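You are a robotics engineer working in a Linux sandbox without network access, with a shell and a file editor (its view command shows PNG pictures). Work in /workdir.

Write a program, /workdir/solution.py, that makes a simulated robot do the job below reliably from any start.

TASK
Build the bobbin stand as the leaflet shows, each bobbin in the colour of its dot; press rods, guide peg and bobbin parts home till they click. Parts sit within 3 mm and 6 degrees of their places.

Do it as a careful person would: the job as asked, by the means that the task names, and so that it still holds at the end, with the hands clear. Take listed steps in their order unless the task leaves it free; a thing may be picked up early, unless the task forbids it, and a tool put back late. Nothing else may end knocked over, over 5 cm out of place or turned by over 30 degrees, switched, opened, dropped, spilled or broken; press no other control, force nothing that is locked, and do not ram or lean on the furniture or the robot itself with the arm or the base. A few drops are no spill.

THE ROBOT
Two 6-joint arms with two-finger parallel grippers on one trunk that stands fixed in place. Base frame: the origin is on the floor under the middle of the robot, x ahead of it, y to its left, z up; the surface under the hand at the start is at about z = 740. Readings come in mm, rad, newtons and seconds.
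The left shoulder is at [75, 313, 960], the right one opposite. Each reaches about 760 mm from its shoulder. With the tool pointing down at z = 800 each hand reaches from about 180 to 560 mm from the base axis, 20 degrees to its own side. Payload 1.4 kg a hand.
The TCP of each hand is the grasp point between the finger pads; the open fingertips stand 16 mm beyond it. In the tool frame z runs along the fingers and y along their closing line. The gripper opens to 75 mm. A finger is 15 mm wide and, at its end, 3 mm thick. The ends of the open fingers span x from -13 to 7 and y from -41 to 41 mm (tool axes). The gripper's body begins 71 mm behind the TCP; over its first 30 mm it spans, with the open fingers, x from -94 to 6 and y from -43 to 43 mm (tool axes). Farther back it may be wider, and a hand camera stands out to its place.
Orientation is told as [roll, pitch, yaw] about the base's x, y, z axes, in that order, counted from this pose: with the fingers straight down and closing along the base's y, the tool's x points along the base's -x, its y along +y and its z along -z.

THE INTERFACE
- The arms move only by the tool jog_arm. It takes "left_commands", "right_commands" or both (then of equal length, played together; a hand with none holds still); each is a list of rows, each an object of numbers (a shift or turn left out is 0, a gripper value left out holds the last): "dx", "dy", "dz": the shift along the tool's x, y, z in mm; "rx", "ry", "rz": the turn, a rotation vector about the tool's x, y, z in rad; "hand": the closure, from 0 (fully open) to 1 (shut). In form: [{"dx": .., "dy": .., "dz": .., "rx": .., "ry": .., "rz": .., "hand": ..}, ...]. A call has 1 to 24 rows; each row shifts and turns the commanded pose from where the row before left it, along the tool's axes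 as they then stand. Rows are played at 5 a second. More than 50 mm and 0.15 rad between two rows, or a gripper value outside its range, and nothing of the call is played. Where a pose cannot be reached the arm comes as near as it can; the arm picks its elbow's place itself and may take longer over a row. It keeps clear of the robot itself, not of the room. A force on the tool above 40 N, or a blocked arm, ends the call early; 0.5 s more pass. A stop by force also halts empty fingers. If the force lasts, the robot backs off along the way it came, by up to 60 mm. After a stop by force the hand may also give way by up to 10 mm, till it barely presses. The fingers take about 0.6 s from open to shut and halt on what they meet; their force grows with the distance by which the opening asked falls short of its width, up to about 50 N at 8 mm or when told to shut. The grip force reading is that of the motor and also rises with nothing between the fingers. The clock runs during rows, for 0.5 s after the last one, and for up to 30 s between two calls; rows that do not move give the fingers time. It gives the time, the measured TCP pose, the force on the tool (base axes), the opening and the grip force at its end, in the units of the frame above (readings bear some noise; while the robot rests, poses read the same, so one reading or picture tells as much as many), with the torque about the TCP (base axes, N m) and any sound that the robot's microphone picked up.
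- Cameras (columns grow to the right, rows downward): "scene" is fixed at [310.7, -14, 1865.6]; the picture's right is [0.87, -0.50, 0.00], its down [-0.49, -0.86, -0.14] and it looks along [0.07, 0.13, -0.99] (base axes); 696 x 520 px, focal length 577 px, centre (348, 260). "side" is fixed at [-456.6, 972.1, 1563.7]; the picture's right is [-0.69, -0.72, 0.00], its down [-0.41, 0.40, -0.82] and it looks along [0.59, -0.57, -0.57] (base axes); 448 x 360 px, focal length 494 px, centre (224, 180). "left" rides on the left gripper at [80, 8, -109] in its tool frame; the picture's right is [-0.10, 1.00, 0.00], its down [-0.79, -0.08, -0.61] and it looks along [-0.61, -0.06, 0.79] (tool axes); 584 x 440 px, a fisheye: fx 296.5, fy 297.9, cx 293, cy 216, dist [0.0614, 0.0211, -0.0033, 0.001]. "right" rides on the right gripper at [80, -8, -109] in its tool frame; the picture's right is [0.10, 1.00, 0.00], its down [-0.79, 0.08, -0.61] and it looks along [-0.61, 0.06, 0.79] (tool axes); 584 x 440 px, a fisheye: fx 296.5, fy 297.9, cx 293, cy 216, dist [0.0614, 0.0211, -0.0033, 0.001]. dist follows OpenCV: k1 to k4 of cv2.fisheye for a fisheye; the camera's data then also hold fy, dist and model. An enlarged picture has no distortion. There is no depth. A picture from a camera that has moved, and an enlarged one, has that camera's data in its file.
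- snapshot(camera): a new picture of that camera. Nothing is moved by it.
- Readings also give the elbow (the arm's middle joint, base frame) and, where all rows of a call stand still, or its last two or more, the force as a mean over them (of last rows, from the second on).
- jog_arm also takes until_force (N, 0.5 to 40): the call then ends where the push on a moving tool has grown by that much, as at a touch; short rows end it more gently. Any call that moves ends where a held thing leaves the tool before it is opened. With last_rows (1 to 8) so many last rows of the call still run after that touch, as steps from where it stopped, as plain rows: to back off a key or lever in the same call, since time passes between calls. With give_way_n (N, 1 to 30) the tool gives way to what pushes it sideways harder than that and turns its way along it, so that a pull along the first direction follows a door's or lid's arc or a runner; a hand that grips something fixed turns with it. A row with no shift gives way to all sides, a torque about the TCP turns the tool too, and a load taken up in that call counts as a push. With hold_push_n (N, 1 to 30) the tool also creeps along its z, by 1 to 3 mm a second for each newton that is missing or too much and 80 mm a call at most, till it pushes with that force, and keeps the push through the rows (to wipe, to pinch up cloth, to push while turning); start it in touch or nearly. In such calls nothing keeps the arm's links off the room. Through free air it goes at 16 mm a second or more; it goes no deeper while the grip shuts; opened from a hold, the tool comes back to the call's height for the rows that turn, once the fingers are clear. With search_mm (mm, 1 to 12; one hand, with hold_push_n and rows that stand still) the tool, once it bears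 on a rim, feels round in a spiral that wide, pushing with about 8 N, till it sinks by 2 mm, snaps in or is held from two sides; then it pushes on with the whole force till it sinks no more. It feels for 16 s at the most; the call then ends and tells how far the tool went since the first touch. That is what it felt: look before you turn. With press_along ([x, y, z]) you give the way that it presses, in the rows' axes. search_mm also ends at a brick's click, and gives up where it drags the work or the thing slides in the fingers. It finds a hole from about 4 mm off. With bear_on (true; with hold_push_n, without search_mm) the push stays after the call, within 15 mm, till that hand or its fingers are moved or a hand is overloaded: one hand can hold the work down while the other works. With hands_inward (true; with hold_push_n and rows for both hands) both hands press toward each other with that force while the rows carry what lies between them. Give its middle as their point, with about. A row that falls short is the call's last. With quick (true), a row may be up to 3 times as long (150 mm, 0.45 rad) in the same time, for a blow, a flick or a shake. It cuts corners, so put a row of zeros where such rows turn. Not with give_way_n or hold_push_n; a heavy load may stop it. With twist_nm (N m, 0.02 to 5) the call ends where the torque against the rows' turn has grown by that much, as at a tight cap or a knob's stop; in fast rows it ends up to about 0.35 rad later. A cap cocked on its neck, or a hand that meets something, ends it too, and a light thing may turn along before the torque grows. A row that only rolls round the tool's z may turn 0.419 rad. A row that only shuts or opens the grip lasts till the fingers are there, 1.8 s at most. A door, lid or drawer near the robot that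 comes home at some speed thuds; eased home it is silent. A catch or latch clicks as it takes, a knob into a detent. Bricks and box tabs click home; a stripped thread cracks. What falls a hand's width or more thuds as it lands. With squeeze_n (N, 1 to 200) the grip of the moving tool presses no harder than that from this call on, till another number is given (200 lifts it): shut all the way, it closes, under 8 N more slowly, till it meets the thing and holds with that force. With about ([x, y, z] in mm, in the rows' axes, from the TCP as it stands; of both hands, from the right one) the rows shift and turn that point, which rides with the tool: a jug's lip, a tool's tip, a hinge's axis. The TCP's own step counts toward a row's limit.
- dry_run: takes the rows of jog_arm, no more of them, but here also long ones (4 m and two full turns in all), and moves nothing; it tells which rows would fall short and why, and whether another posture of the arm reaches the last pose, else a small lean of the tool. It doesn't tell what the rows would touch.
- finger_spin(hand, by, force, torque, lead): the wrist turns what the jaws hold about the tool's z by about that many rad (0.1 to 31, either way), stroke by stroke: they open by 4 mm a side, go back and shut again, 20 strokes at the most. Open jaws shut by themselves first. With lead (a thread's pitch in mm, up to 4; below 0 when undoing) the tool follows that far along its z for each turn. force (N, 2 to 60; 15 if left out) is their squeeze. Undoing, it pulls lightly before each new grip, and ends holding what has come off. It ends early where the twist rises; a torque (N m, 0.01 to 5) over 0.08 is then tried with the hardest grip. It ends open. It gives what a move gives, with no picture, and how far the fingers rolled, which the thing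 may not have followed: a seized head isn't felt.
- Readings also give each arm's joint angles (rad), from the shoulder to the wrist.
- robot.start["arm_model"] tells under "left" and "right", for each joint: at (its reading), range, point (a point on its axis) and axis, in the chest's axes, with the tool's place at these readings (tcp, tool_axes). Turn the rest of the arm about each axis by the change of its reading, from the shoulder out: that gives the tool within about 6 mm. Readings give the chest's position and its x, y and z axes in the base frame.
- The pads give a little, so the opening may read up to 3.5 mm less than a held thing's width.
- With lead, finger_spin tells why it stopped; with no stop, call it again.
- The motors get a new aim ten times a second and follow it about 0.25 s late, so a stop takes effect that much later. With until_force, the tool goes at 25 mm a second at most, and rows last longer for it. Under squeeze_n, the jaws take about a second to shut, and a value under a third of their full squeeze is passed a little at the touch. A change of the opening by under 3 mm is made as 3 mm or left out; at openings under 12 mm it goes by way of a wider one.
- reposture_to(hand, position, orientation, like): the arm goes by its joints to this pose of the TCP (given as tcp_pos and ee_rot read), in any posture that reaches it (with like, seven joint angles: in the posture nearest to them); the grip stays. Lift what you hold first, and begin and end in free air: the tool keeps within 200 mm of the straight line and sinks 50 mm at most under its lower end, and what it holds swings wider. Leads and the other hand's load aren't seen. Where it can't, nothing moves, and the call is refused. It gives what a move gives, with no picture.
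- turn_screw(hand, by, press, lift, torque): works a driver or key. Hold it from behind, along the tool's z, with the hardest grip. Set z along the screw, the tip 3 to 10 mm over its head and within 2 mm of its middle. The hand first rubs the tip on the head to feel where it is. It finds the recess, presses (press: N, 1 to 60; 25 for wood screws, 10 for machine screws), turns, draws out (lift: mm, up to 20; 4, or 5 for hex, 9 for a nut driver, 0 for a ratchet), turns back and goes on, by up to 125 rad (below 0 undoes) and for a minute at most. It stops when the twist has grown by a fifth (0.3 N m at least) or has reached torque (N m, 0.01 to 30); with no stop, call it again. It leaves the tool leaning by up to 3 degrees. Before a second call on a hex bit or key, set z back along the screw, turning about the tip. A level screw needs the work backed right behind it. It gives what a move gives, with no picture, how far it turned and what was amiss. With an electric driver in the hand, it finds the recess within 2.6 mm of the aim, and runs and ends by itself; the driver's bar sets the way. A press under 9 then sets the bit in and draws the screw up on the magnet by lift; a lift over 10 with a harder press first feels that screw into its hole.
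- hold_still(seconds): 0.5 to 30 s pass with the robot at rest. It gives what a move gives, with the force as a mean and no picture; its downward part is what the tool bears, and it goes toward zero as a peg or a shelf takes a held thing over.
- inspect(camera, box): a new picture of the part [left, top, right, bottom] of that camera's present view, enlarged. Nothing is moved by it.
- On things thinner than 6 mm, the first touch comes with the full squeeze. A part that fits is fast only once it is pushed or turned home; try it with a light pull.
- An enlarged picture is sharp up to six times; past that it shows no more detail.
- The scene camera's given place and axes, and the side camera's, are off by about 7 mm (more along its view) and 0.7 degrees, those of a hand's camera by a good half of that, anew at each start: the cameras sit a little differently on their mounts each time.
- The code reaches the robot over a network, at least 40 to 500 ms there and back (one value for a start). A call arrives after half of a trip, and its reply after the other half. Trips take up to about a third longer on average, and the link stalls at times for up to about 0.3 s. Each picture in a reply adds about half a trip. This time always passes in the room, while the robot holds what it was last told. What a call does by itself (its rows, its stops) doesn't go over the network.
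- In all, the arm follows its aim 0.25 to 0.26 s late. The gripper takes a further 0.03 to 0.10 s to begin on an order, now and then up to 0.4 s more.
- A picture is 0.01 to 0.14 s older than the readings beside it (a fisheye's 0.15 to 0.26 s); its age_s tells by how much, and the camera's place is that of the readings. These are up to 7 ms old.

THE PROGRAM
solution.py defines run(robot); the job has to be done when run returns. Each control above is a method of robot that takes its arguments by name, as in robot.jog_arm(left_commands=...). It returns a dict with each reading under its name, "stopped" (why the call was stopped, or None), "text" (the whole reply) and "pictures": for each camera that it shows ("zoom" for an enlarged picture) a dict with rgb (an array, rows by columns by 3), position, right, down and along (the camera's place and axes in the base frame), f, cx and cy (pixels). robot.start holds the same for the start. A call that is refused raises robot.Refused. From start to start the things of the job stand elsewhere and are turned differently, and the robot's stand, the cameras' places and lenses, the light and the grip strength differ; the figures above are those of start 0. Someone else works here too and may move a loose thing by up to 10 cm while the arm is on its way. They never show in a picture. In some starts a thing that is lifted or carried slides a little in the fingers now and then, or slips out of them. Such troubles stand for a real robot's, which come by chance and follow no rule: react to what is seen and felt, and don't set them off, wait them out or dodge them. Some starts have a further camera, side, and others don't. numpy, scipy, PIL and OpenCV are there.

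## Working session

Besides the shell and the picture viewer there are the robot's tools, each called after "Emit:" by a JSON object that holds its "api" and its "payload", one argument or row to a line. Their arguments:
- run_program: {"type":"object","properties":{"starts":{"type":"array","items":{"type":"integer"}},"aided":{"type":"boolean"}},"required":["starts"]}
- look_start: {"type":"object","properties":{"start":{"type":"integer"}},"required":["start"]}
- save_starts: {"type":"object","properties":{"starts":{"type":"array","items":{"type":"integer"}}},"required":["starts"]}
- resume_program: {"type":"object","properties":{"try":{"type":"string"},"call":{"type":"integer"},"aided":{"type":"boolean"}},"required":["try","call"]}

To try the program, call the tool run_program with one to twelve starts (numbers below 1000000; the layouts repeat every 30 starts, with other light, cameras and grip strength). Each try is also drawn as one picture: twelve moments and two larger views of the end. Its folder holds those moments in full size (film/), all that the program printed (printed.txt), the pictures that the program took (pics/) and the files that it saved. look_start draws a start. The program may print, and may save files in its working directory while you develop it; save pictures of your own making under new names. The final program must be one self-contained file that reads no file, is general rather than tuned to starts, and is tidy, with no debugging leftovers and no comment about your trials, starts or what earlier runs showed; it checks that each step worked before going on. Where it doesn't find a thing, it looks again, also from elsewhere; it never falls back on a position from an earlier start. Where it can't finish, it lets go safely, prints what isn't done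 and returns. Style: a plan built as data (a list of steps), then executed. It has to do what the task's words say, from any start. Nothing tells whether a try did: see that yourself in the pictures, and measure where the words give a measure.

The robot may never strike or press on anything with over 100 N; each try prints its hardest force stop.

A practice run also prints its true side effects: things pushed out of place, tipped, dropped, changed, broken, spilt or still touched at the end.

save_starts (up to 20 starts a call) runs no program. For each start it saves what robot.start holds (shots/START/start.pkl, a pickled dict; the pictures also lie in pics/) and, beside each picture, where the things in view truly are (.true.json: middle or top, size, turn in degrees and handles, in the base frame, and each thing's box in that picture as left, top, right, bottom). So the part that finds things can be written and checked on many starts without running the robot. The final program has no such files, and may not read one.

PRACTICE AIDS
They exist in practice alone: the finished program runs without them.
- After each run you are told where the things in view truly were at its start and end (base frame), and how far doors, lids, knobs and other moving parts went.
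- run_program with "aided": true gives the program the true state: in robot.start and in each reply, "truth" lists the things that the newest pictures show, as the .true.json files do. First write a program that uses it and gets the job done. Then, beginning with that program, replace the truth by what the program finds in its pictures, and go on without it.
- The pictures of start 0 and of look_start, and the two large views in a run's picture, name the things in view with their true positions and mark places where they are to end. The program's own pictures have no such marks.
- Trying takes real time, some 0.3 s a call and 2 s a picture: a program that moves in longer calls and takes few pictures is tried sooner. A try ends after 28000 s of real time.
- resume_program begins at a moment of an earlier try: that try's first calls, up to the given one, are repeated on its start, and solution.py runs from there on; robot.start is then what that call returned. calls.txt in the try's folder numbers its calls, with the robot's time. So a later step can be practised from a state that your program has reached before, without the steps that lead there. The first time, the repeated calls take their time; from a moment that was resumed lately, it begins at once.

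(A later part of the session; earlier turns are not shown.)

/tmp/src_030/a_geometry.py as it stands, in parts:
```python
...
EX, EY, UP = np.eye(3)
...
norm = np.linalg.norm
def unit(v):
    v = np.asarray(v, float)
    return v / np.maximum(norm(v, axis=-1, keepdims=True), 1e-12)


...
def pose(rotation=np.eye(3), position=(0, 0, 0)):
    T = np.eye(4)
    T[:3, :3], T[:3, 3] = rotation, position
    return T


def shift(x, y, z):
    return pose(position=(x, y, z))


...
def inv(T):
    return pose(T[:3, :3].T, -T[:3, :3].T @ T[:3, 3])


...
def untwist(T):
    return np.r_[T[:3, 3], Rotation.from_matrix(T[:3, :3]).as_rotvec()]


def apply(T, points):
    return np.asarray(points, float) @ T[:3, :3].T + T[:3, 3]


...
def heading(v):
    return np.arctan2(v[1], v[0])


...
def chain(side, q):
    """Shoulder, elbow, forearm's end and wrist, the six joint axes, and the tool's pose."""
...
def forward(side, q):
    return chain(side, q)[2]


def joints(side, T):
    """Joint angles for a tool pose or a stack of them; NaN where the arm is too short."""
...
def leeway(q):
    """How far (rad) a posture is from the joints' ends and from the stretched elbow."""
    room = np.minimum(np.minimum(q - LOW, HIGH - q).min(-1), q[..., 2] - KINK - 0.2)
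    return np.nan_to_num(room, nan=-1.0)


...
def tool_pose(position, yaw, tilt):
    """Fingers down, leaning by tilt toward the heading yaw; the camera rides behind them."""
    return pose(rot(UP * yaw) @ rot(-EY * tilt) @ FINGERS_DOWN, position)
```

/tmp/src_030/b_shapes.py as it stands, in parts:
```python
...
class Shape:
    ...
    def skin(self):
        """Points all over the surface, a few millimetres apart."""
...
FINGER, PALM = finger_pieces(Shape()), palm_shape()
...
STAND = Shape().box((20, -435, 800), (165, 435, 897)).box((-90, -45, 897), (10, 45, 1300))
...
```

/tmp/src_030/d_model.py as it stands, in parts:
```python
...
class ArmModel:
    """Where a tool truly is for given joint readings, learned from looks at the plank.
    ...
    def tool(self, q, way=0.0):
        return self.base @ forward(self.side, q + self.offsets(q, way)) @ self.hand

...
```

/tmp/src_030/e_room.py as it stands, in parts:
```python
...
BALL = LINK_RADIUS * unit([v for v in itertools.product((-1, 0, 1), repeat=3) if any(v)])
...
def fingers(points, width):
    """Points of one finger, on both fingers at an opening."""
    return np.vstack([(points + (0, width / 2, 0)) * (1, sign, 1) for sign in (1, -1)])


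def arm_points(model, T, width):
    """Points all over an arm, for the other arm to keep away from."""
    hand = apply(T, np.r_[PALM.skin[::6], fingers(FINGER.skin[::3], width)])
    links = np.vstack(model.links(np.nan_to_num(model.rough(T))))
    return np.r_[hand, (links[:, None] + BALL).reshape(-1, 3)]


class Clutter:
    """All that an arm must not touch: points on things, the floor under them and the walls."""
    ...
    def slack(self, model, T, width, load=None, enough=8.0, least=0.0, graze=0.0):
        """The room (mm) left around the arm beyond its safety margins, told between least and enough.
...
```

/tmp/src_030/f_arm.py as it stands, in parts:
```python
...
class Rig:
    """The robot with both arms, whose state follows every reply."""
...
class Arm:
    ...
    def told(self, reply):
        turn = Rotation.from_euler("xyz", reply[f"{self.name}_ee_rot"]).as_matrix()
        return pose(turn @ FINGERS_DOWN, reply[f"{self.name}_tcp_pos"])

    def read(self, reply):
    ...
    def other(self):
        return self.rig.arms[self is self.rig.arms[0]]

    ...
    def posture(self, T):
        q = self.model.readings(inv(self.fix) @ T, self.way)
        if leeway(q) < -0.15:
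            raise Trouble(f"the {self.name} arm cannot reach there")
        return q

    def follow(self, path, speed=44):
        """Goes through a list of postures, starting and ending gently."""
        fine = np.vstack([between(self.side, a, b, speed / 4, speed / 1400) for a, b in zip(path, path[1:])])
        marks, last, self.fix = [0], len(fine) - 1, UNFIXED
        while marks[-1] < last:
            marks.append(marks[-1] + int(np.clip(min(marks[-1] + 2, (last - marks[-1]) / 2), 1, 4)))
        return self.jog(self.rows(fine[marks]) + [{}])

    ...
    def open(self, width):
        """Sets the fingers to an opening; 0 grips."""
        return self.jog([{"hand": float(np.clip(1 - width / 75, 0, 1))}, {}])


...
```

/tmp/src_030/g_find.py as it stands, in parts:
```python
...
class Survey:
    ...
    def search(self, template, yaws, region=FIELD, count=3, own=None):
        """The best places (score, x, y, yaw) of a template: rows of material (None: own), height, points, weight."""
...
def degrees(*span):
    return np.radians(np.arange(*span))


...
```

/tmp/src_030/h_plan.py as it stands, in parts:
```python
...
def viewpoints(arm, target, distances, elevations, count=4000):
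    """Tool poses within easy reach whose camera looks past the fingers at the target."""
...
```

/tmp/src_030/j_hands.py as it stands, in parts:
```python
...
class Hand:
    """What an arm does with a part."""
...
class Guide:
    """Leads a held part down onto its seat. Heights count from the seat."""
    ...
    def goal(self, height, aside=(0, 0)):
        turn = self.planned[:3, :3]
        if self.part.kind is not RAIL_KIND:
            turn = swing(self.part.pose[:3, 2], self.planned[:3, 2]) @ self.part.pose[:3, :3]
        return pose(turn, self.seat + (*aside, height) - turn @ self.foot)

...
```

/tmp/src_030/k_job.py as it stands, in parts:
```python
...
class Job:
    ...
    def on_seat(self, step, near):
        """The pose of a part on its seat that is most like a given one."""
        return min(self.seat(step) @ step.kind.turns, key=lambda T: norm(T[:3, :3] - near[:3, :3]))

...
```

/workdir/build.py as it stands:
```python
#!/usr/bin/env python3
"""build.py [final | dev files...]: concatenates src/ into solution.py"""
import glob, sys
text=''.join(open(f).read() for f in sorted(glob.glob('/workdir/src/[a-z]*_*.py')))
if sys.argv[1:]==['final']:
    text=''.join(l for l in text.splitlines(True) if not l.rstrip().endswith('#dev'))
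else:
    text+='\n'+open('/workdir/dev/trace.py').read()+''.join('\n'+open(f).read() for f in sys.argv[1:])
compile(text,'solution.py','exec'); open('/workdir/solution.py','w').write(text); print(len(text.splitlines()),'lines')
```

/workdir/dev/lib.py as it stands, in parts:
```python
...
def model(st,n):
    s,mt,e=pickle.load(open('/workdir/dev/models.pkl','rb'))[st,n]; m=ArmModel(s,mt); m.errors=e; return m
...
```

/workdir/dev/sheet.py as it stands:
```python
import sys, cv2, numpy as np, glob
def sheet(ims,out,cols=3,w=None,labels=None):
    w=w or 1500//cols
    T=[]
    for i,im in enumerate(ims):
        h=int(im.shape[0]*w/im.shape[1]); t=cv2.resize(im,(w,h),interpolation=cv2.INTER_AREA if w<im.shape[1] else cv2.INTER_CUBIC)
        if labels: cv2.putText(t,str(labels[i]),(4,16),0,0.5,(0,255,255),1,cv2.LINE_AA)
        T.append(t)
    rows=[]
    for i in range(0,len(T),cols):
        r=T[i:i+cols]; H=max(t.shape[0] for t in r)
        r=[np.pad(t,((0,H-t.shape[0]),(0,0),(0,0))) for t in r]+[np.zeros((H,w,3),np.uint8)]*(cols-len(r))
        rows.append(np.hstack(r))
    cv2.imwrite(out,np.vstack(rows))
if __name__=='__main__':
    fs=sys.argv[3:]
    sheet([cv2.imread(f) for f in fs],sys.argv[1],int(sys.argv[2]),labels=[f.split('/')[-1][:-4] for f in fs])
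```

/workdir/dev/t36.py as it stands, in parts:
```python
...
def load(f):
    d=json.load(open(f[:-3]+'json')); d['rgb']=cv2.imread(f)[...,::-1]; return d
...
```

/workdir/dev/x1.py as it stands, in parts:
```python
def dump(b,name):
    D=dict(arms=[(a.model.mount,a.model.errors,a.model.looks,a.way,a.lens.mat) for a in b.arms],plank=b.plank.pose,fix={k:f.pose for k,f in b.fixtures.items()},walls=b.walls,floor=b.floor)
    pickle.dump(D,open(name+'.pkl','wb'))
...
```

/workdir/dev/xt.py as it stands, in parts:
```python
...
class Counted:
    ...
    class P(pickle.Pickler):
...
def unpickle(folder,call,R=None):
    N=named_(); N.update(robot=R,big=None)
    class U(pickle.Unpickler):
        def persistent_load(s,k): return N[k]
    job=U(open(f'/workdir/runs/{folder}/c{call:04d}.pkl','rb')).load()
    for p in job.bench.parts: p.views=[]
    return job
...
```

```bash
cd /workdir && cat dev/lib.py | head -20; cat > dev/t40.py <<'EOF'
exec(open('/workdir/dev/lib.py').read())
exec(open('/workdir/dev/xt.py').read())
job=unpickle('030_start0',356)
step,part,move=job.errand
arm=move.arm; b=job.bench
print(b.plank.pose[:3,3],np.degrees(heading(b.plank.pose[:3,0])))
g=Guide(Hand(b,arm),step,job.on_seat(step,move.place.tool@arm.load.pose))
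T=g.tool(158); print(T); q=arm.posture(T); print(q); print(chain(arm.side,q)[0])
across = 12 * unit(T[:3, 0] * (1, 1, 0))
mouths = apply(g.goal(130), g.feet)
points = np.array([mouth + side * across + up * UP for mouth in mouths for side in (-1, 1) for up in (2, 12, 24)])
W=np.r_[[arm.other.tool], viewpoints(arm.other, points.mean(0), (170, 420), (10, 55), 12000)]
d=norm(W[:,:3,3]-[318.17,118.01,984.6],axis=1); print(d.argmin(),d.min()); W=W[945]; print(W); qw=arm.other.posture(W); print(qw); print(chain(-1,qw)[0])
print('cams',(T@arm.model.mount)[:3,3],(W@arm.other.model.mount)[:3,3])
for h in (158,136,110,60,0):
    T=g.tool(h); A=arm_points(arm.model,T,15); B=arm_points(arm.other.model,W,arm.other.width); D=cdist(A,B); i,j=np.unravel_index(D.argmin(),D.shape); print(h,D.min(),A[i],B[j],apply(inv(T),A[i]),apply(inv(W),B[j]))
EOF
python3 dev/t40.py
```

```text
import glob, pickle, time, sys, json
for f in sorted(glob.glob('/workdir/src/[a-y]*_*.py')): exec(compile(open(f).read(),f,'exec'))
np.set_printoptions(precision=2, suppress=True, linewidth=170)
sys.path.insert(0,'/workdir/dev')
from sheet import sheet
def readT(r,n): return pose(Rotation.from_euler('xyz',r[n+'_ee_rot']).as_matrix()@FINGERS_DOWN,r[n+'_tcp_pos'])
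def nominal(s):
    R=np.c_[[-0.0975*s,0.995,0],[-0.7866,-0.0771*s,-0.6127],[-0.6097,-0.0597*s,0.7904]]; return pose(orthogonal(R),[80,7.8*s,-109.3])
def draw(v,bodies,k=1,col=None,box=None):
    im=cv2.resize(np.clip(v.rgb[...,::-1],0,255).astype(np.uint8),None,fx=k,fy=k,interpolation=cv2.INTER_CUBIC)
    for i,b in enumerate(bodies):
        if not (b.shape.rings or b.shape.lines or b.shape.flanks): continue
        P,u,n,g=visible_edges(v,b,bodies)
        for p in u: cv2.circle(im,tuple(int(x*16) for x in (p+.5)*k-.5),10,col or [(0,255,0),(255,255,0),(0,255,255),(0,0,255)][i%4],-1,cv2.LINE_AA,4)
    return im
def deg(v): return np.r_[v[:3],np.degrees(v[3:])]
def model(st,n):
    s,mt,e=pickle.load(open('/workdir/dev/models.pkl','rb'))[st,n]; m=ArmModel(s,mt); m.errors=e; return m
def toolOf(m,r,n): return m.tool(joints(m.side,readT(r,n)))
def fit_params(make,p,sig,groups,reaches=(6,4,3,2,2,2)):
[376.42 137.66 770.  ] -51.57215715014416
[[ -0.19  -0.98  -0.05 389.79]
 [ -0.95   0.2   -0.25 151.4 ]
 [  0.26  -0.    -0.97 962.89]
 [  0.     0.     0.     1.  ]]
[0.17 0.26 1.66 1.18 1.3  1.55]
[[  79.73  296.7   960.  ]
 [ 147.4   285.38 1214.93]
 [ 394.65  244.01 1186.95]
 [ 397.62  243.51 1113.01]]
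945 0.0058097495710850225
[[ -0.55   0.19   0.81 318.17]
 [  0.11   0.98  -0.16 118.01]
 [ -0.83   0.    -0.56 984.6 ]
 [  0.     0.     0.     1.  ]]
[1.27 0.8  0.81 1.33 2.53 1.38]
[[  65.86 -280.88  960.  ]
 [ 121.46  -99.28 1143.38]
 [ 193.85  137.12 1193.35]
 [ 198.15  151.19 1120.83]]
cams [ 374.82  102.46 1085.97] [189.87 135.36 976.94]
158 34.66194519458748 [ 347.01  170.99 1032.82] [ 323.72  146.48 1040.45] [  8.    45.77 -70.33] [-46.33  29.01 -31.19]
136 34.166500960794046 [ 355.87   91.55 1081.19] [ 322.82   98.81 1085.97] [  99.7    21.   -118.47] [-88.7  -17.95 -49.77]
110 38.43700094246254 [347.01 170.99 984.82] [328.76 137.44 989.14] [  8.    45.77 -70.33] [-7.5 21.1  3. ]
60 30.74259784203632 [357.46  99.28 998.91] [327.46  99.56 992.2 ] [  90.45   21.   -114.46] [-13.38 -16.32   6.25]
0 37.46533450832644 [359.94 111.42 959.9 ] [334.   134.23 974.42] [  83.94   21.   -137.95] [ 1.5  18.95 16.  ]
```

```bash
cd /workdir && grep -rah "out of reach" runs/*/printed.txt runs/*/trace.txt 2>/dev/null | cut -c1-400 | sort | uniq -c | sort -rn | head -20
```

```text
(no output)
```

```bash
cd /workdir && cat > dev/x12.py <<'EOF'
def run(robot):
    rig=Rig(robot); L,R=rig.arms; rng=np.random.default_rng(1); out=[]
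    def row(A,B): return dict(zip(("dx","dy","dz","rx","ry","rz"),untwist(inv(A)@B).tolist()))
    def pts(side,T,w=75):
        q=joints(side,T); s,e,f,wr=chain(side,q)[0]
        links=np.r_[np.linspace(s,e,9),np.linspace(e,f,9),np.linspace(f,wr,3)]
        return np.r_[apply(T,np.r_[PALM.skin[::6],fingers(FINGER.skin[::3],w)]),(links[:,None]+BALL).reshape(-1,3)]
    def rand(side,c):
        while True:
            T=tool_pose(c+rng.normal(0,1,3)*(50,50,40),rng.uniform(-2.2,2.2),rng.uniform(-.6,1.3))
            if leeway(joints(side,T))>.2: return T
    A0,B0=L.told(robot.start),R.told(robot.start); t0=time.time()
    while len(out)<260:
        c=np.array([rng.uniform(330,500),rng.uniform(-80,150),930])
        A,B=rand(1,c+(0,40,0)),rand(-1,c-(0,40,0))
        d=unit(rng.normal(0,1,3)+(0,1.2,0))
        As=[shift(*d*k)@A for k in np.linspace(80,0,22)]; Bs=[shift(*-d*k)@B for k in np.linspace(80,0,22)]
        if min(leeway(joints(1,np.array(As))).min(),leeway(joints(-1,np.array(Bs))).min())<.1: continue
        if cdist(pts(1,As[0]),pts(-1,Bs[0])).min()<90 or cdist(pts(1,A),pts(-1,B)).min()>25: continue
        l=[A0,As[0],*As]; r=[B0,Bs[0],*Bs]
        try: rep=robot.dry_run(left_commands=[row(a,b) for a,b in zip(l,l[1:])],right_commands=[row(a,b) for a,b in zip(r,r[1:])])
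        except robot.Refused as e: print('refused',e); continue
        out.append((l[1:],r[1:],rep['text']))
        if len(out)<4: print(rep['text'][:900]); print([k for k in rep])
    pickle.dump(out,open('dry.pkl','wb'))
EOF
./build.py dev/xt.py dev/x12.py
```

```text
2102 lines
```

Emit:
{"api": "run_program", "payload": {
  "starts": [0]
}}

```text
start 0: the program ran to its end; ended at 51 s after 260 calls; force stops 0; side effects: none; picture: runs/035_start0/film.png
truly, at the start (base frame, mm): bobbin stand plank middle [374.0, 146.0, 755.0], turned -52.0 degrees; orange bobbin whorl middle [218.0, 581.0, 760.0], turned -97.0 degrees; teal bobbin whorl middle [452.0, 365.0, 760.0], turned 131.0 degrees; purple bobbin whorl middle [293.0, 523.0, 760.0], turned 179.0 degrees; beech top rail middle [327.0, -198.0, 756.0], turned -79.0 degrees; white guide peg middle [246.0, -190.0, 755.0], turned -118.0 degrees; steel bobbin rod middle [452.0, -105.0, 820.0], turned -93.0 degrees; orange bobbin core middle [209.0, -136.0, 763.0], turned -130.0 degrees; orange bobbin end middle [374.0, 483.0, 761.0], turned -168.0 degrees; steel bobbin rod middle [450.0, -155.0, 820.0], turned -93.0 degrees; teal bobbin core middle [395.0, -145.0, 763.0], turned -146.0 degrees; teal bobbin end middle [417.0, 582.0, 761.0], turned -177.0 degrees; steel bobbin rod middle [447.0, -205.0, 820.0], turned -93.0 degrees; purple bobbin core middle [235.0, -80.0, 763.0], turned -91.0 degrees; purple bobbin end middle [343.0, 375.0, 761.0], turned -180.0 degrees; bobbin end tray middle [348.0, 483.0, 748.0], turned -97.0 degrees
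truly, at the end (base frame, mm): bobbin stand plank middle [374.0, 146.0, 755.0], turned -52.0 degrees; orange bobbin whorl middle [218.0, 581.0, 760.0], turned -97.0 degrees; teal bobbin whorl middle [452.0, 365.0, 760.0], turned 131.0 degrees; purple bobbin whorl middle [293.0, 523.0, 760.0], turned 179.0 degrees; beech top rail middle [327.0, -198.0, 756.0], turned -79.0 degrees; white guide peg middle [246.0, -190.0, 755.0], turned -118.0 degrees; steel bobbin rod middle [452.0, -105.0, 820.0], turned -93.0 degrees; orange bobbin core middle [209.0, -136.0, 763.0], turned -130.0 degrees; orange bobbin end middle [374.0, 483.0, 761.0], turned -168.0 degrees; steel bobbin rod middle [450.0, -155.0, 820.0], turned -93.0 degrees; teal bobbin core middle [395.0, -145.0, 763.0], turned -146.0 degrees; teal bobbin end middle [417.0, 582.0, 761.0], turned -177.0 degrees; steel bobbin rod middle [447.0, -205.0, 820.0], turned -93.0 degrees; purple bobbin core middle [235.0, -80.0, 763.0], turned -91.0 degrees; purple bobbin end middle [343.0, 375.0, 761.0], turned -180.0 degrees; bobbin end tray middle [348.0, 483.0, 748.0], turned -97.0 degrees
every row is in reach
['stopped', 'text', 'every row is in reach', 'pictures']
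every row is in reach
['stopped', 'text', 'every row is in reach', 'pictures']
every row is in reach
['stopped', 'text', 'every row is in reach', 'pictures']
```

```bash
cd /workdir && python3 -c "
import pickle,collections
o=pickle.load(open('runs/035_start0/dry.pkl','rb'))
c=collections.Counter(t[:400] for l,r,t in o)
for k,v in c.most_common(8): print(v,k)
"
```

```text
236 every row is in reach
1 left hand would fall short: row 14 (row 14: the arm would meet the other arm; short by 4.0 mm and 0.0 rad; another posture of the arm reaches the last pose)
1 left hand would fall short: row 1, 2, 3, 4, 5, 6, 7, 8, 9, 10, 11, 12, 13, 14 (row 1: the arm would meet the robot's body; short by 200.0 mm and 0.384 rad; another posture of the arm reaches the last pose)
1 left hand would fall short: row 1, 2, 3, 4, 5, 6, 7, 8, 9, 10, 11, 12, 13, 14, 15, 16, 17, 18, 19, 20, 21, 22, 23 (row 1: the arm would meet the robot's body; short by 103.0 mm and 0.297 rad; another posture of the arm reaches the last pose)
1 left hand would fall short: row 19 (row 19: the arm would meet the other arm; short by 4.0 mm and 0.0 rad; another posture of the arm reaches the last pose)
1 left hand would fall short: row 10 (row 10: the arm would meet the other arm; short by 3.0 mm and 0.0 rad; another posture of the arm reaches the last pose)
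1 right hand would fall short: row 20 (row 20: the arm would meet the other arm; short by 3.0 mm and 0.0 rad; another posture of the arm reaches the last pose)
1 left hand would fall short: row 15 (row 15: the arm would meet the other arm; short by 4.0 mm and 0.0 rad; another posture of the arm reaches the last pose)
```

```bash
cd /workdir && cat > dev/x12.py <<'EOF'
def run(robot):
    rig=Rig(robot); rng=np.random.default_rng(1); out=[]
    def row(A,B): return dict(zip(("dx","dy","dz","rx","ry","rz"),untwist(inv(A)@B).tolist()))
    def pts(side,T,w=75):
        q=joints(side,T); s,e,f,wr=chain(side,q)[0]
        links=np.r_[np.linspace(s,e,9),np.linspace(e,f,9),np.linspace(f,wr,3)]
        return np.r_[apply(T,np.r_[PALM.skin[::6],fingers(FINGER.skin[::3],w)]),(links[:,None]+BALL).reshape(-1,3)]
    def rand(side,c,tilts=(-.6,1.3)):
        for _ in range(300):
            T=tool_pose(c+rng.normal(0,1,3)*(50,50,30),rng.uniform(-2.2,2.2),rng.uniform(*tilts))
            if leeway(joints(side,T))>.2: return T
    for S,M in (rig.arms,rig.arms[::-1]):
        for a in (M,S): a.follow([a.q,joints(a.side,tool_pose((310,310*a.side,1030),0,.45))])
        for k in range(8):
            B=rand(S.side,np.array([400,40*S.side,1020]),(-.4,.9))
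            S.follow([S.q,joints(S.side,B)]); w=(75,20)[k%2]; S.open(w); M.open(75 if k%4<2 else 20)
            B=S.told(rig.reply); A0=M.aim; PB=pts(S.side,B,w); n=0
            for _ in range(1500):
                A=rand(M.side,B[:3,3]+rng.normal(0,1,3)*(50,50,60)); d=unit(rng.normal(0,1,3)+(0,1.2*M.side,0))
                if A is None: continue
                As=[shift(*d*k)@A for k in np.linspace(132,0,23)]
                if leeway(joints(M.side,np.array(As))).min()<.1 or cdist(pts(M.side,A),PB).min()>15 or cdist(pts(M.side,As[0]),PB).min()<80: continue
                l=[A0,*As]
                try: rep=robot.dry_run(**{M.name+'_commands':[row(a,b) for a,b in zip(l,l[1:])]})
                except robot.Refused as e: continue
                out.append((M.side,As,B,M.width,S.width,rep['text'])); n+=1
                if n==30: break
    pickle.dump(out,open('dry.pkl','wb'))
EOF
./build.py dev/xt.py dev/x12.py
```

```text
2105 lines
```

Emit:
{"api": "run_program", "payload": {
  "starts": [0]
}}

```text
start 0: the program ran to its end; ended at 258 s after 532 calls; force stops 0; side effects: none; picture: runs/036_start0/film.png
truly, at the start (base frame, mm): bobbin stand plank middle [374.0, 146.0, 755.0], turned -52.0 degrees; orange bobbin whorl middle [218.0, 581.0, 760.0], turned -97.0 degrees; teal bobbin whorl middle [452.0, 365.0, 760.0], turned 131.0 degrees; purple bobbin whorl middle [293.0, 523.0, 760.0], turned 179.0 degrees; beech top rail middle [327.0, -198.0, 756.0], turned -79.0 degrees; white guide peg middle [246.0, -190.0, 755.0], turned -118.0 degrees; steel bobbin rod middle [452.0, -105.0, 820.0], turned -93.0 degrees; orange bobbin core middle [209.0, -136.0, 763.0], turned -130.0 degrees; orange bobbin end middle [374.0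, 483.0, 761.0], turned -168.0 degrees; steel bobbin rod middle [450.0, -155.0, 820.0], turned -93.0 degrees; teal bobbin core middle [395.0, -145.0, 763.0], turned -146.0 degrees; teal bobbin end middle [417.0, 582.0, 761.0], turned -177.0 degrees; steel bobbin rod middle [447.0, -205.0, 820.0], turned -93.0 degrees; purple bobbin core middle [235.0, -80.0, 763.0], turned -91.0 degrees; purple bobbin end middle [343.0, 375.0, 761.0], turned -180.0 degrees; bobbin end tray middle [348.0, 483.0, 748.0], turned -97.0 degrees
truly, at the end (base frame, mm): bobbin stand plank middle [374.0, 146.0, 755.0], turned -52.0 degrees; orange bobbin whorl middle [218.0, 581.0, 760.0], turned -97.0 degrees; teal bobbin whorl middle [452.0, 365.0, 760.0], turned 131.0 degrees; purple bobbin whorl middle [293.0, 523.0, 760.0], turned 179.0 degrees; beech top rail middle [327.0, -198.0, 756.0], turned -79.0 degrees; white guide peg middle [246.0, -190.0, 755.0], turned -118.0 degrees; steel bobbin rod middle [452.0, -105.0, 820.0], turned -93.0 degrees; orange bobbin core middle [209.0, -136.0, 763.0], turned -130.0 degrees; orange bobbin end middle [374.0, 483.0, 761.0], turned -168.0 degrees; steel bobbin rod middle [450.0, -155.0, 820.0], turned -93.0 degrees; teal bobbin core middle [395.0, -145.0, 763.0], turned -146.0 degrees; teal bobbin end middle [417.0, 582.0, 761.0], turned -177.0 degrees; steel bobbin rod middle [447.0, -205.0, 820.0], turned -93.0 degrees; purple bobbin core middle [235.0, -80.0, 763.0], turned -91.0 degrees; purple bobbin end middle [343.0, 375.0, 761.0], turned -180.0 degrees; bobbin end tray middle [348.0, 483.0, 748.0], turned -97.0 degrees
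```

```bash
cd /workdir && cat > dev/t41.py <<'EOF'
exec(open('/workdir/dev/lib.py').read())
import re,collections
o=pickle.load(open('runs/036_start0/dry.pkl','rb'))
def pts(side,T,w=75):
    q=joints(side,T); s,e,f,wr=chain(side,q)[0]
    links=np.r_[np.linspace(s,e,9),np.linspace(e,f,9),np.linspace(f,wr,3)]
    H=apply(T,np.r_[PALM.skin[::2],fingers(FINGER.skin[::1],w)]); return np.r_[H,(links[:,None]+BALL).reshape(-1,3)],len(H)
C=collections.Counter(); D=[]
for side,As,B,wm,ws,t in o:
    m=re.search(r'\(row (\d+): ([^;]*);',t)
    C[m.group(2) if m else t[:40]]+=1
    if m and 'other arm' in m.group(2) and int(m.group(1))>1:
        k=int(m.group(1))-1; A=As[k]; (P,n),(Q,n2)=pts(side,A,wm),pts(-side,B,ws); d=cdist(P,Q); i,j=np.unravel_index(d.argmin(),d.shape)
        D.append((d.min(),'hand' if i<n else 'link',apply(inv(A),P[i]),'hand' if j<n2 else 'link',apply(inv(B),Q[j]),wm,ws))
print(C); D.sort(key=lambda d:-d[0]); print(np.percentile([d[0] for d in D],[0,10,25,50,75,90,95,100]),len(D))
for d in D[:25]: print(round(d[0]),d[1],d[2].round(),d[3],d[4].round(),round(d[5]),round(d[6]))
EOF
python3 dev/t41.py
```

```text
Counter({'every row is in reach': 362, 'the arm would meet the other arm': 110, "the arm would meet the robot's body": 8})
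[ 0.14  0.43  0.92  9.16 26.19 41.04 45.21 54.44] 110
54 hand [ -84.   31. -195.] hand [-94.  60. -53.] 75 75
52 hand [ -13.   31. -179.] hand [  6. -48. -98.] 75 75
51 hand [ -87.  -31. -193.] hand [-85. -40. -48.] 75 75
50 hand [ -84.   31. -195.] hand [-92.  59. -52.] 75 75
46 link [ -60.   39. -166.] hand [-19.  48. -82.] 75 20
45 hand [ -84.   31. -195.] hand [-94. -48. -66.] 20 20
45 link [ -64.  -40. -199.] hand [-94.  58. -52.] 75 75
45 hand [  7. -13.  16.] hand [ -88.  -13. -140.] 20 75
44 link [ -46.  -42. -163.] hand [-71.  48. -64.] 75 20
43 hand [ -88.  -31. -176.] hand [-67.  48. -64.] 20 20
43 hand [ -88.   31. -193.] hand [-94. -60. -53.] 20 75
41 hand [ -88.  -31. -169.] hand [-47.  22. -27.] 75 20
39 hand [  7.  51. -26.] hand [-94. -48. -98.] 75 20
39 hand [ -87.  -31. -193.] hand [ -8.  48. -64.] 75 20
36 link [ -31.   19. -219.] hand [  6. -48. -98.] 75 75
34 link [ -35.  -40. -175.] hand [-94. -35. -93.] 75 20
34 hand [-73. -48. -98.] hand [-24.  16.  -5.] 75 20
33 hand [ -85.   31. -189.] hand [-94. -48. -66.] 20 20
33 hand [ -88.   31. -193.] hand [-58. -48. -66.] 75 20
30 hand [-73. -48. -98.] hand [-13.  12.   6.] 20 20
30 hand [ -87.  -31. -193.] hand [-86.  58. -49.] 20 75
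29 hand [ 2. 40. 16.] hand [-92. -61. -64.] 75 75
29 hand [-19.  61. -62.] link [ -51.  -41. -163.] 75 20
29 hand [-6. 40. 14.] hand [ -53.  -31. -141.] 75 75
27 hand [ 102.   21. -122.] hand [  7. -61. -62.] 75 75
```

```bash
cd /workdir && cat >> dev/t41.py <<'EOF'
def skel(side,T,z1,x=-44):
    s,e,f,wr=chain(side,joints(side,T))[0]
    return np.r_[np.linspace(e,f,20),np.linspace(f,wr,8),np.linspace(wr,apply(T,(x,0,z1)),20)]
for z1,x in ((-80,-44),(-60,-44),(-40,-44),(-20,-44),(0,-44),(0,0),(-20,-20),(-40,-30)):
    bl,fr=[],[]
    for side,As,B,wm,ws,t in o:
        m=re.search(r'\(row (\d+): ([^;]*);',t)
        if m and 'body' in m.group(2): continue
        SB=skel(-side,B,z1,x); k=int(m.group(1))-1 if m else len(As)
        if m and k==0: continue
        if m: bl.append(cdist(skel(side,As[k],z1,x),SB).min())
        fr.append(min(cdist(skel(side,A,z1,x),SB).min() for A in As[:k]))
    print(z1,x,np.percentile(bl,[0,10,50,90,97,100]).round(),np.percentile(fr,[0,3,10,50,90]).round())
EOF
python3 dev/t41.py | tail -8
```

```text
-80 -44 [ 75.  94. 118. 152. 168. 178.] [ 71.  83.  93. 121. 148.]
-60 -44 [ 63.  87. 112. 137. 158. 165.] [ 42.  63.  79. 108. 136.]
-40 -44 [ 52.  77. 104. 133. 146. 162.] [ 18.  46.  63.  97. 128.]
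-20 -44 [ 42.  66.  97. 130. 136. 160.] [  6.  29.  46.  86. 123.]
0 -44 [ 32.  60.  92. 125. 134. 157.] [  2.  19.  33.  76. 119.]
0 0 [ 52.  81. 109. 136. 147. 150.] [  3.  39.  58.  96. 132.]
-20 -20 [ 54.  81. 107. 134. 147. 155.] [ 11.  43.  62.  98. 129.]
-40 -30 [ 59.  86. 110. 134. 152. 159.] [ 26.  56.  73. 104. 132.]
```

```bash
cd /workdir && cat > dev/x13.py <<'EOF'
def run(robot):
    rig=Rig(robot); rng=np.random.default_rng(1); out=[]
    def row(A,B): return dict(zip(("dx","dy","dz","rx","ry","rz"),untwist(inv(A)@B).tolist()))
    class Nom(ArmModel):
        USUAL=ArmModel.USUAL*0
    clutter=Clutter(STAND.skin,(-np.inf,np.inf),0)
    for S,M in (rig.arms,rig.arms[::-1]):
        S.follow([S.q,joints(S.side,tool_pose((330,420*S.side,1030),0.3*S.side,.45))])
        M.follow([M.q,joints(M.side,tool_pose((380,250*M.side,1000),0,.45))])
        model=Nom(M.side,M.model.mount); n=0; A0=M.aim; q0=joints(M.side,A0)
        while n<250:
            A=tool_pose((rng.uniform(150,400),M.side*rng.uniform(-150,560),rng.uniform(750,930)),rng.uniform(-3.1,3.1),rng.uniform(-1.1,1.4)); d=unit(rng.normal(0,.5,3)+(1,0,.3))
            As=[shift(*d*k)@A for k in np.linspace(102,0,18)]; Q=joints(M.side,np.array(As))
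            if leeway(Q).min()<.06 or np.abs(np.diff(Q,axis=0)).max()>.2 or clutter.slack(model,As[0],50,enough=40)<30 or clutter.slack(model,A,50,enough=40)>10: continue
            l=[A0,*(forward(M.side,q) for q in np.linspace(q0,Q[0],7)[1:-1]),*As]
            try: rep=robot.dry_run(**{M.name+'_commands':[row(a,b) for a,b in zip(l,l[1:])]})
            except robot.Refused as e: continue
            out.append((M.side,l[1:],M.width,rep['text'])); n+=1
    pickle.dump(out,open('dry.pkl','wb'))
EOF
./build.py dev/xt.py dev/x13.py
```

```text
2096 lines
```

Emit:
{"api": "run_program", "payload": {
  "starts": [0]
}}

```text
start 0: the program ran to its end; ended at 62 s after 504 calls; force stops 0; side effects: none; picture: runs/037_start0/film.png
truly, at the start (base frame, mm): bobbin stand plank middle [374.0, 146.0, 755.0], turned -52.0 degrees; orange bobbin whorl middle [218.0, 581.0, 760.0], turned -97.0 degrees; teal bobbin whorl middle [452.0, 365.0, 760.0], turned 131.0 degrees; purple bobbin whorl middle [293.0, 523.0, 760.0], turned 179.0 degrees; beech top rail middle [327.0, -198.0, 756.0], turned -79.0 degrees; white guide peg middle [246.0, -190.0, 755.0], turned -118.0 degrees; steel bobbin rod middle [452.0, -105.0, 820.0], turned -93.0 degrees; orange bobbin core middle [209.0, -136.0, 763.0], turned -130.0 degrees; orange bobbin end middle [374.0, 483.0, 761.0], turned -168.0 degrees; steel bobbin rod middle [450.0, -155.0, 820.0], turned -93.0 degrees; teal bobbin core middle [395.0, -145.0, 763.0], turned -146.0 degrees; teal bobbin end middle [417.0, 582.0, 761.0], turned -177.0 degrees; steel bobbin rod middle [447.0, -205.0, 820.0], turned -93.0 degrees; purple bobbin core middle [235.0, -80.0, 763.0], turned -91.0 degrees; purple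 bobbin end middle [343.0, 375.0, 761.0], turned -180.0 degrees; bobbin end tray middle [348.0, 483.0, 748.0], turned -97.0 degrees
truly, at the end (base frame, mm): bobbin stand plank middle [374.0, 146.0, 755.0], turned -52.0 degrees; orange bobbin whorl middle [218.0, 581.0, 760.0], turned -97.0 degrees; teal bobbin whorl middle [452.0, 365.0, 760.0], turned 131.0 degrees; purple bobbin whorl middle [293.0, 523.0, 760.0], turned 179.0 degrees; beech top rail middle [327.0, -198.0, 756.0], turned -79.0 degrees; white guide peg middle [246.0, -190.0, 755.0], turned -118.0 degrees; steel bobbin rod middle [452.0, -105.0, 820.0], turned -93.0 degrees; orange bobbin core middle [209.0, -136.0, 763.0], turned -130.0 degrees; orange bobbin end middle [374.0, 483.0, 761.0], turned -168.0 degrees; steel bobbin rod middle [450.0, -155.0, 820.0], turned -93.0 degrees; teal bobbin core middle [395.0, -145.0, 763.0], turned -146.0 degrees; teal bobbin end middle [417.0, 582.0, 761.0], turned -177.0 degrees; steel bobbin rod middle [447.0, -205.0, 820.0], turned -93.0 degrees; purple bobbin core middle [235.0, -80.0, 763.0], turned -91.0 degrees; purple bobbin end middle [343.0, 375.0, 761.0], turned -180.0 degrees; bobbin end tray middle [348.0, 483.0, 748.0], turned -97.0 degrees
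```

```bash
cd /workdir && cat > dev/t42.py <<'EOF'
exec(open('/workdir/dev/lib.py').read())
import re,collections
o=pickle.load(open('runs/037_start0/dry.pkl','rb'))
class Nom(ArmModel):
    USUAL=ArmModel.USUAL*0
clutter=Clutter(STAND.skin,(-np.inf,np.inf),0); C=collections.Counter(); D=[]
for side,As,w,t in o:
    m=re.search(r'\(row (\d+): ([^;]*);',t); C[(m.group(2),int(m.group(1))>6) if m else t[:40]]+=1
    if m and int(m.group(1))>6:
        k=int(m.group(1))-1; A=As[k]; mod=Nom(side,np.eye(4)); s=clutter.slack(mod,A,w,enough=80,least=-99)
        P=np.r_[apply(A,np.r_[PALM.skin[::2],fingers(FINGER.skin,w)])]; d=cdist(P,STAND.skin); i,j=np.unravel_index(d.argmin(),d.shape)
        D.append((s,m.group(2)[-14:],d.min(),apply(inv(A),P[i]).round(),STAND.skin[j].round(),A[:3,3].round(),joints(side,A)))
print(C); D.sort(key=lambda d:-d[0]); print(np.percentile([d[0] for d in D],[0,10,25,50,75,90,95,100]),len(D))
for d in D[:22]: print(round(d[0]),d[1],round(d[2]),*d[3:])
EOF
python3 dev/t42.py
```

```text
Counter({'every row is in reach': 299, ("the arm would meet the robot's body", True): 201})
[-24.76 -13.34 -10.52  -7.06  -4.19  -2.46  -1.53   5.44] 201
5 e robot's body 9 [-92.  62. -64.] [110. 318. 969.] [219. 252. 928.] [-0.16 -0.6   2.5   1.18  1.38  1.87]
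1 e robot's body 3 [-92. -61. -62.] [110. 255. 964.] [197. 346. 969.] [ 0.69 -0.42  2.45  1.43  2.15 -1.03]
0 e robot's body 2 [  7. -43.  -5.] [165. 169. 802.] [174. 211. 794.] [0.41 0.44 2.34 0.79 1.43 0.3 ]
-1 e robot's body 2 [ 2. 38. 16.] [165. -94. 816.] [ 188. -126.  824.] [0.65 0.88 1.71 1.36 1.27 0.27]
-1 e robot's body 1 [ 1. 40. 16.] [136. 344. 897.] [177. 349. 913.] [-0.57 -0.55  2.48  1.17  1.67  1.09]
-1 e robot's body 1 [  7.  56. -36.] [127. 435. 848.] [167. 474. 813.] [-1.48  0.3   2.39  0.69  1.22  0.96]
-1 e robot's body 1 [  4. -43.  -2.] [165. 427. 850.] [186. 464. 847.] [-0.32  0.69  2.07  1.16  2.2  -0.54]
-1 e robot's body 1 [  7. -38.  10.] [165. -98. 851.] [200. -81. 856.] [0.55 0.17 2.34 0.71 1.1  1.39]
-1 e robot's body 2 [-82. -61. -58.] [ 165. -414.  837.] [ 246. -327.  840.] [-0.79  0.31  2.41  0.83  1.04  0.87]
-1 e robot's body 1 [  7. -43.  -5.] [165.  77. 864.] [199. 103. 855.] [0.9  0.57 1.93 0.44 0.86 1.87]
-2 e robot's body 2 [  78.   -3. -133.] [ 165. -122.  800.] [ 318. -106.  778.] [1.22 0.84 1.62 0.35 2.44 1.14]
-2 e robot's body 1 [-87. -62. -63.] [ 165. -427.  851.] [ 267. -375.  898.] [-1.07  0.5   2.23  1.17  0.7   0.68]
-2 e robot's body 1 [  7. -40. -12.] [165.  -2. 802.] [173.  37. 788.] [0.95 0.78 1.71 0.85 1.15 1.11]
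-2 e robot's body 1 [ 2. 41. 16.] [165. 194. 802.] [177. 154. 815.] [0.55 0.35 2.29 0.82 1.33 0.62]
-2 e robot's body 1 [  7.  50. -22.] [164. 315. 897.] [183. 267. 877.] [-0.18  0.4   2.2   1.26  1.31  0.28]
-2 e robot's body 2 [ 5. 38.  5.] [ 165. -302.  823.] [ 199. -323.  823.] [ 0.34  0.67  2.16  1.11  1.91 -0.31]
-2 e robot's body 2 [ 5. 38. 14.] [165. 360. 857.] [195. 337. 868.] [-0.41  0.2   2.25  1.11  1.49  0.17]
-2 e robot's body 1 [-92. -59. -52.] [165.  15. 809.] [278.  34. 774.] [ 1.09  0.61  1.95  0.62  1.74 -1.34]
-2 e robot's body 1 [  7. -45. -10.] [165. -52. 844.] [199. -22. 833.] [0.78 0.31 2.2  0.62 1.22 1.58]
-2 e robot's body 3 [ 5. 42.  7.] [165. 264. 802.] [185. 229. 807.] [0.12 0.49 2.29 0.9  1.33 0.38]
-2 e robot's body 2 [  5. -56. -64.] [ 103. -435.  802.] [ 172. -454.  756.] [-1.61  0.84  2.25  0.67  0.96  0.68]
-2 e robot's body 1 [-68. -61. -58.] [165. -56. 864.] [238.  20. 839.] [ 1.17  0.83  1.38  1.31  1.78 -0.5 ]
```

```bash
cd /workdir && cat > dev/t43.py <<'EOF'
exec(open('/workdir/dev/lib.py').read())
import re
from scipy.optimize import minimize
o=pickle.load(open('runs/036_start0/dry.pkl','rb'))
def nodes(side,T):
    s,e,f,wr=chain(side,joints(side,T))[0]
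    return np.r_[np.linspace(e,f,5)[2:],[wr],apply(T,[(-44,0,-120),(-44,0,-80),(-44,0,-40),(0,0,0),(-44,40,-70),(-44,-40,-70),(86,0,-122)])]
names=['fore.5','fore.75','foreEnd','wrist','h-120','h-80','h-40','tcp','y+','y-','cam']
X=[];Y=[]
for side,As,B,wm,ws,t in o:
    m=re.search(r'\(row (\d+): ([^;]*);',t)
    if m and 'body' in m.group(2): continue
    k=int(m.group(1))-1 if m else len(As); SB=nodes(-side,B)
    if m and k==0: continue
    if m: X.append(cdist(nodes(side,As[k]),SB)); Y.append(1)
    for A in As[:k][::-2][:5]: X.append(cdist(nodes(side,A),SB)); Y.append(0)
X=np.array(X);Y=np.array(Y); n=len(names)
def f(p):
    g=(X-p[:n,None]-p[None,n:]).reshape(len(X),-1); s=-3*np.log(np.exp(-np.clip(g,-90,300)/3).sum(1))
    return (np.logaddexp(0,s/3)*Y*3+np.logaddexp(0,-s/3)*(1-Y)).sum()+1e-3*((p-30)**2).sum()
r=minimize(f,np.full(2*n,35.),method='L-BFGS-B'); p=r.x
print(r.fun); print(dict(zip(names,p[:n].round()))); print(dict(zip(names,p[n:].round())))
g=(X-p[:n,None]-p[None,n:]).reshape(len(X),-1).min(1); print(np.percentile(g[Y==1],[0,10,50,90,100]),np.percentile(g[Y==0],[0,1,10,50]))
EOF
python3 dev/t43.py
```

```text
1192.0902693948349
{'fore.5': np.float64(30.0), 'fore.75': np.float64(30.0), 'foreEnd': np.float64(76.0), 'wrist': np.float64(79.0), 'h-120': np.float64(30.0), 'h-80': np.float64(24.0), 'h-40': np.float64(-7.0), 'tcp': np.float64(6.0), 'y+': np.float64(19.0), 'y-': np.float64(13.0), 'cam': np.float64(-11.0)}
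{'fore.5': np.float64(41.0), 'fore.75': np.float64(26.0), 'foreEnd': np.float64(70.0), 'wrist': np.float64(62.0), 'h-120': np.float64(25.0), 'h-80': np.float64(12.0), 'h-40': np.float64(19.0), 'tcp': np.float64(14.0), 'y+': np.float64(18.0), 'y-': np.float64(-17.0), 'cam': np.float64(18.0)}
[-40.23 -20.45  -2.61  25.88  52.98] [-36.06 -14.52   6.91  39.8 ]
```

```bash
cd /workdir && grep -n -a "TROUBLE\|===\|CHECKPOINT 724" runs/030_start10/trace.txt | cut -c1-150; sed -n '/CHECKPOINT 724/,+42p' runs/030_start10/trace.txt | sed 's/  */ /g' | cut -c1-160
```

```text
126:=== guide peg right -0.45 49 -40 seat 200.6
194:TROUBLE a move was stopped: stopped in row 24 (right hand): the arm was blocked; the commanded pose is now the measured one
210:TROUBLE the guide peg is not to be seen in the fingers
226:TROUBLE the guide peg is not to be seen in the fingers
262:=== guide peg left -0.67 39 -50 seat 430.9
315:=== rod right -0.51 55 55 seat 527.3
365:=== rod left -0.52 55 55 seat 615.9
442:=== rod right -0.51 55 55 seat 780.5
491:=== purple whorl left -1.36 55 55 seat 867.4
547:=== teal whorl left -0.94 -15 -15 seat 957.9
608:=== orange whorl left -0.69 -15 -15 seat 1068.2
665:=== purple core right -0.96 -19 70 seat 1177.8
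726:=== teal core left -0.7 55 55 seat 1293.4
750:CHECKPOINT 724 cpu 128
769:TROUBLE the left arm cannot reach there
811:=== orange core right -0.62 -28 62 seat 1498.1
814:TROUBLE the rail is not where it was
832:=== orange core right -1.19 -20 70 seat 1551.7
925:=== purple end left -0.14 25 25 seat 1779.2
1012:=== teal end left -0.05 16 15 seat 1939.9
1090:=== orange end left -0.19 14 15 seat 2083.7
1176:=== rail left -0.67 30 30 seat 2245.7
1186:TROUBLE something is in the way of the left hand
1200:=== rail left -0.65 29 30 seat 2317.9
1204:TROUBLE the left arm cannot reach there
1218:=== rail left -0.65 30 30 seat 2384.3
1222:TROUBLE the left arm cannot reach there
1237:=== rail left -0.68 45 45 seat 2452.1
CHECKPOINT 724 cpu 128
feel 0.71 199 [-0.02 0.01 0.02 -0.01 -0.13 0.01]
 pic 91
 bear 4 0.0 [-142.7 -402.21 -41.17] [ 0.07 -0.28 2.03] False
 bear 8 0.0 [-143.34 -403.33 -41.58] [-0.01 -1.43 7.79] False
 bear 12 0.0 [-143.56 -402.44 -42.67] [-0.39 -1.07 10.95] False
 bear 16 0.0 [-144.45 -397.21 -48.83] [-0.2 -0.6 14.7] False
 bear 20 0.0 [-144.45 -397.21 -48.73] [-0.6 -1.7 14.5] False
 bear 24 0.0 [-144.56 -397.17 -48.83] [-1.3 -0.1 13.7] False
 bear 28 0.0 [-144.56 -397.17 -48.83] [ 0.4 -1.4 14.1] False
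 bear 32 0.0 [-144.56 -397.17 -48.83] [ 0. -0.7 14.3] False
 bear 0 0.0 [-145.12 -397.36 -48.54] [ 0.6 -2.96 12.43] False
measure 0.78 113 0.5 186 [-0. 0.1 0. -0. 0. -0. ] [ 0.2 -1.7 0.3 0.2 -0.1 0.2]
 pic 92
 in hand [-0.16 0.02 0.09 0.18 -0.13 -0.22]
 offset [[-145.1 -397.68 -48.45]] [0.4 0.29]
 bear 4 1.5 [-65.2 141.63 81.58] [ 0.13 -0.29 -0.2 ] False
 bear 8 1.5 [-98.19 196.14 162.11] [ 0.01 -0.32 -0.61] False
 bear 12 0.0 [-114.07 212.56 240.44] [ 0.5 0.5 -0.3] False
TROUBLE the left arm cannot reach there
plank 0.98 172
 plank moved by 8.8
feel 0.89 198 [ 0.22 -0.02 -0.18 0.09 0.01 -0.1 ]
 pic 93
watch 0.32 756 [310.37 11.83 985.1 ]
measure 0.84 357 0.97 61 [ 0.3 -0.4 -0.2 0.1 -0.1 -0.1] [ 0.1 0. 1.4 -0. 0. -0. ]
 pic 94
 in hand [-0.14 0. 0.21 0.01 0.01 -0.04]
 offset [[ 1.37 2.98 140.2 ]] [ 0.45 -0.36]
measure 0.84 433 0.99 71 [-0.2 -0.3 0.8 -0. 0. 0.1] [ 0. 0. -0.3 -0. -0. -0. ]
 pic 95
 in hand [ 0.09 0.02 -0.14 0. -0. 0.01]
 offset [[ 1. 0.31 117.81]] [ 0.4 -0.36]
settle [-0.34 -0.3 -0.22 -0.3 -0.61 0.18] 0.62
 dip 108.0 107.8 [0.1 0.6 0.6]
 dip 104.0 102.71 [ 0.2 0.6 -0.2]
watch 0.81 2453 [318.61 67.62 881.55]
measure 0.84 427 0.91 333 [ 0.4 1. -1.7 -0. -0.1 -0.2] [-0.3 1.1 0.8 -0.1 0.1 -0. ]
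 pic 96
 in hand [ 0.03 -0.02 -0.05 -0.1 0.04 -0.13]
 offset [[ 1.82 4.02 15.61]] [ 0.31 -0.22]
settle [-2.76 -3.43 0.7 -0.03 -0.3 0.37] 4.42
settle [-2.65 -0.27 -0.65 0.04 -0.58 0.28] 2.94
```

```bash
cd /workdir && grep -n -a "TROUBLE\|===" runs/030_start3/trace.txt | cut -c1-150; sed -n 700,740p runs/030_start0/trace.txt | sed 's/  */ /g' | cut -c1-160
```

```text
155:=== guide peg right -1.8 -11 0 rest 228.1
175:=== guide peg right -1.21 40 -50 seat 266.6
228:=== rod right -0.52 55 55 seat 345.1
282:=== rod right -0.51 55 55 seat 430.4
359:=== rod right -0.51 55 55 seat 580.2
409:=== orange whorl right -1.04 55 55 seat 657.6
476:=== teal whorl right -1.02 55 55 seat 765.9
540:=== purple whorl left -0.94 -25 -25 seat 881.8
600:=== purple core right -0.7 -19 70 seat 985.9
671:=== teal core right -0.6 -27 62 seat 1109.8
775:=== orange core right -1.83 50 -40 seat 1301.9
865:=== orange end right -0.28 35 35 seat 1461.3
876:TROUBLE something is in the way of the right hand
892:=== orange end right -0.26 34 35 seat 1537.1
991:=== teal end left -0.13 27 25 seat 1716.5
1008:TROUBLE a move was stopped: stopped in row 5 (left hand): the held thing left the tool; the commanded pose is now the measured one
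1022:=== teal end left -0.15 26 25 seat 1780.0
1103:=== purple end left -0.05 15 15 seat 1917.5
1186:=== rail right -2.78 -20 -20 seat 2050.8
 pic 89
 in hand [-0. 0.03 0.01 0.08 -0. 0.03]
 offset [[ 0.6 -0.17 103.42]] [-0.28 0. ]
 bear 4 0.0 [ 0.6 -0.17 103.42] [-0.1 0.6 -0.3] False
 bear 8 0.0 [ 0.6 -0.17 103.32] [ 0. -0.3 -0.3] False
 bear 0 0.0 [ 0.61 -0.14 103.29] [-0.26 0.11 0.02] False
measure 0.91 805 0.93 359 [ 0.1 -0. 0. -0.1 0. -0. ] [ 0.3 -0.1 -0.4 -0.1 -0. 0. ]
 pic 90
 in hand [-0. -0.01 0.01 -0.04 -0.01 0.01]
 offset [[ 0.56 -0.23 103.26]] [-0.19 -0.03]
 bear 4 1.5 [ 0.26 -0.15 100.7 ] [ 0.2 0.5 -0.2] False
 bear 8 1.5 [ 0.26 -0.15 100.7 ] [-0.1 -0.2 -0.3] False
 bear 0 0.0 [ 0.27 -0.12 100.57] [-0.34 0.17 -0.08] False
measure 0.89 806 0.9 357 [ 0. -0. 0.1 -0. -0. -0.1] [ 0.1 0. -0.1 -0. -0. -0. ]
 pic 91
 in hand [ 0. 0.02 -0.01 0.05 0.01 0.03]
 offset [[ 0.3 -0.18 100.52]] [-0.22 -0.03]
 bear 4 3.0 [ 0.26 -0.18 100.55] [ 0. 0.5 -0.8] False
 bear 8 3.0 [ 0.16 -0.17 100.45] [0.4 0.2 0.1] False
 bear 0 0.0 [ 0.17 -0.13 100.44] [ 0.14 0.06 -0.68] False
measure 0.89 808 0.89 358 [ 0. -0. 0.1 -0. -0. -0. ] [ 0.1 0. 0. -0. -0. 0. ]
 pic 92
 in hand [-0. -0. 0. -0. 0. 0.01]
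 offset [[ 0.19 -0.16 100.34]] [-0.22 -0.06]
TROUBLE the teal whorl does not go home
plank 0.81 138
 plank moved by 1.3
TROUBLE there is no free way for the left arm
plank 0.81 128
 plank moved by 1.59
TROUBLE there is no free way for the left arm
plank 0.79 129
 plank moved by 1.57
TROUBLE there is no free way for the left arm
TROUBLE there is no free way for the left arm
TROUBLE there is no free way for the left arm
TROUBLE there is no free way for the left arm
!! 871.8 thud None
```

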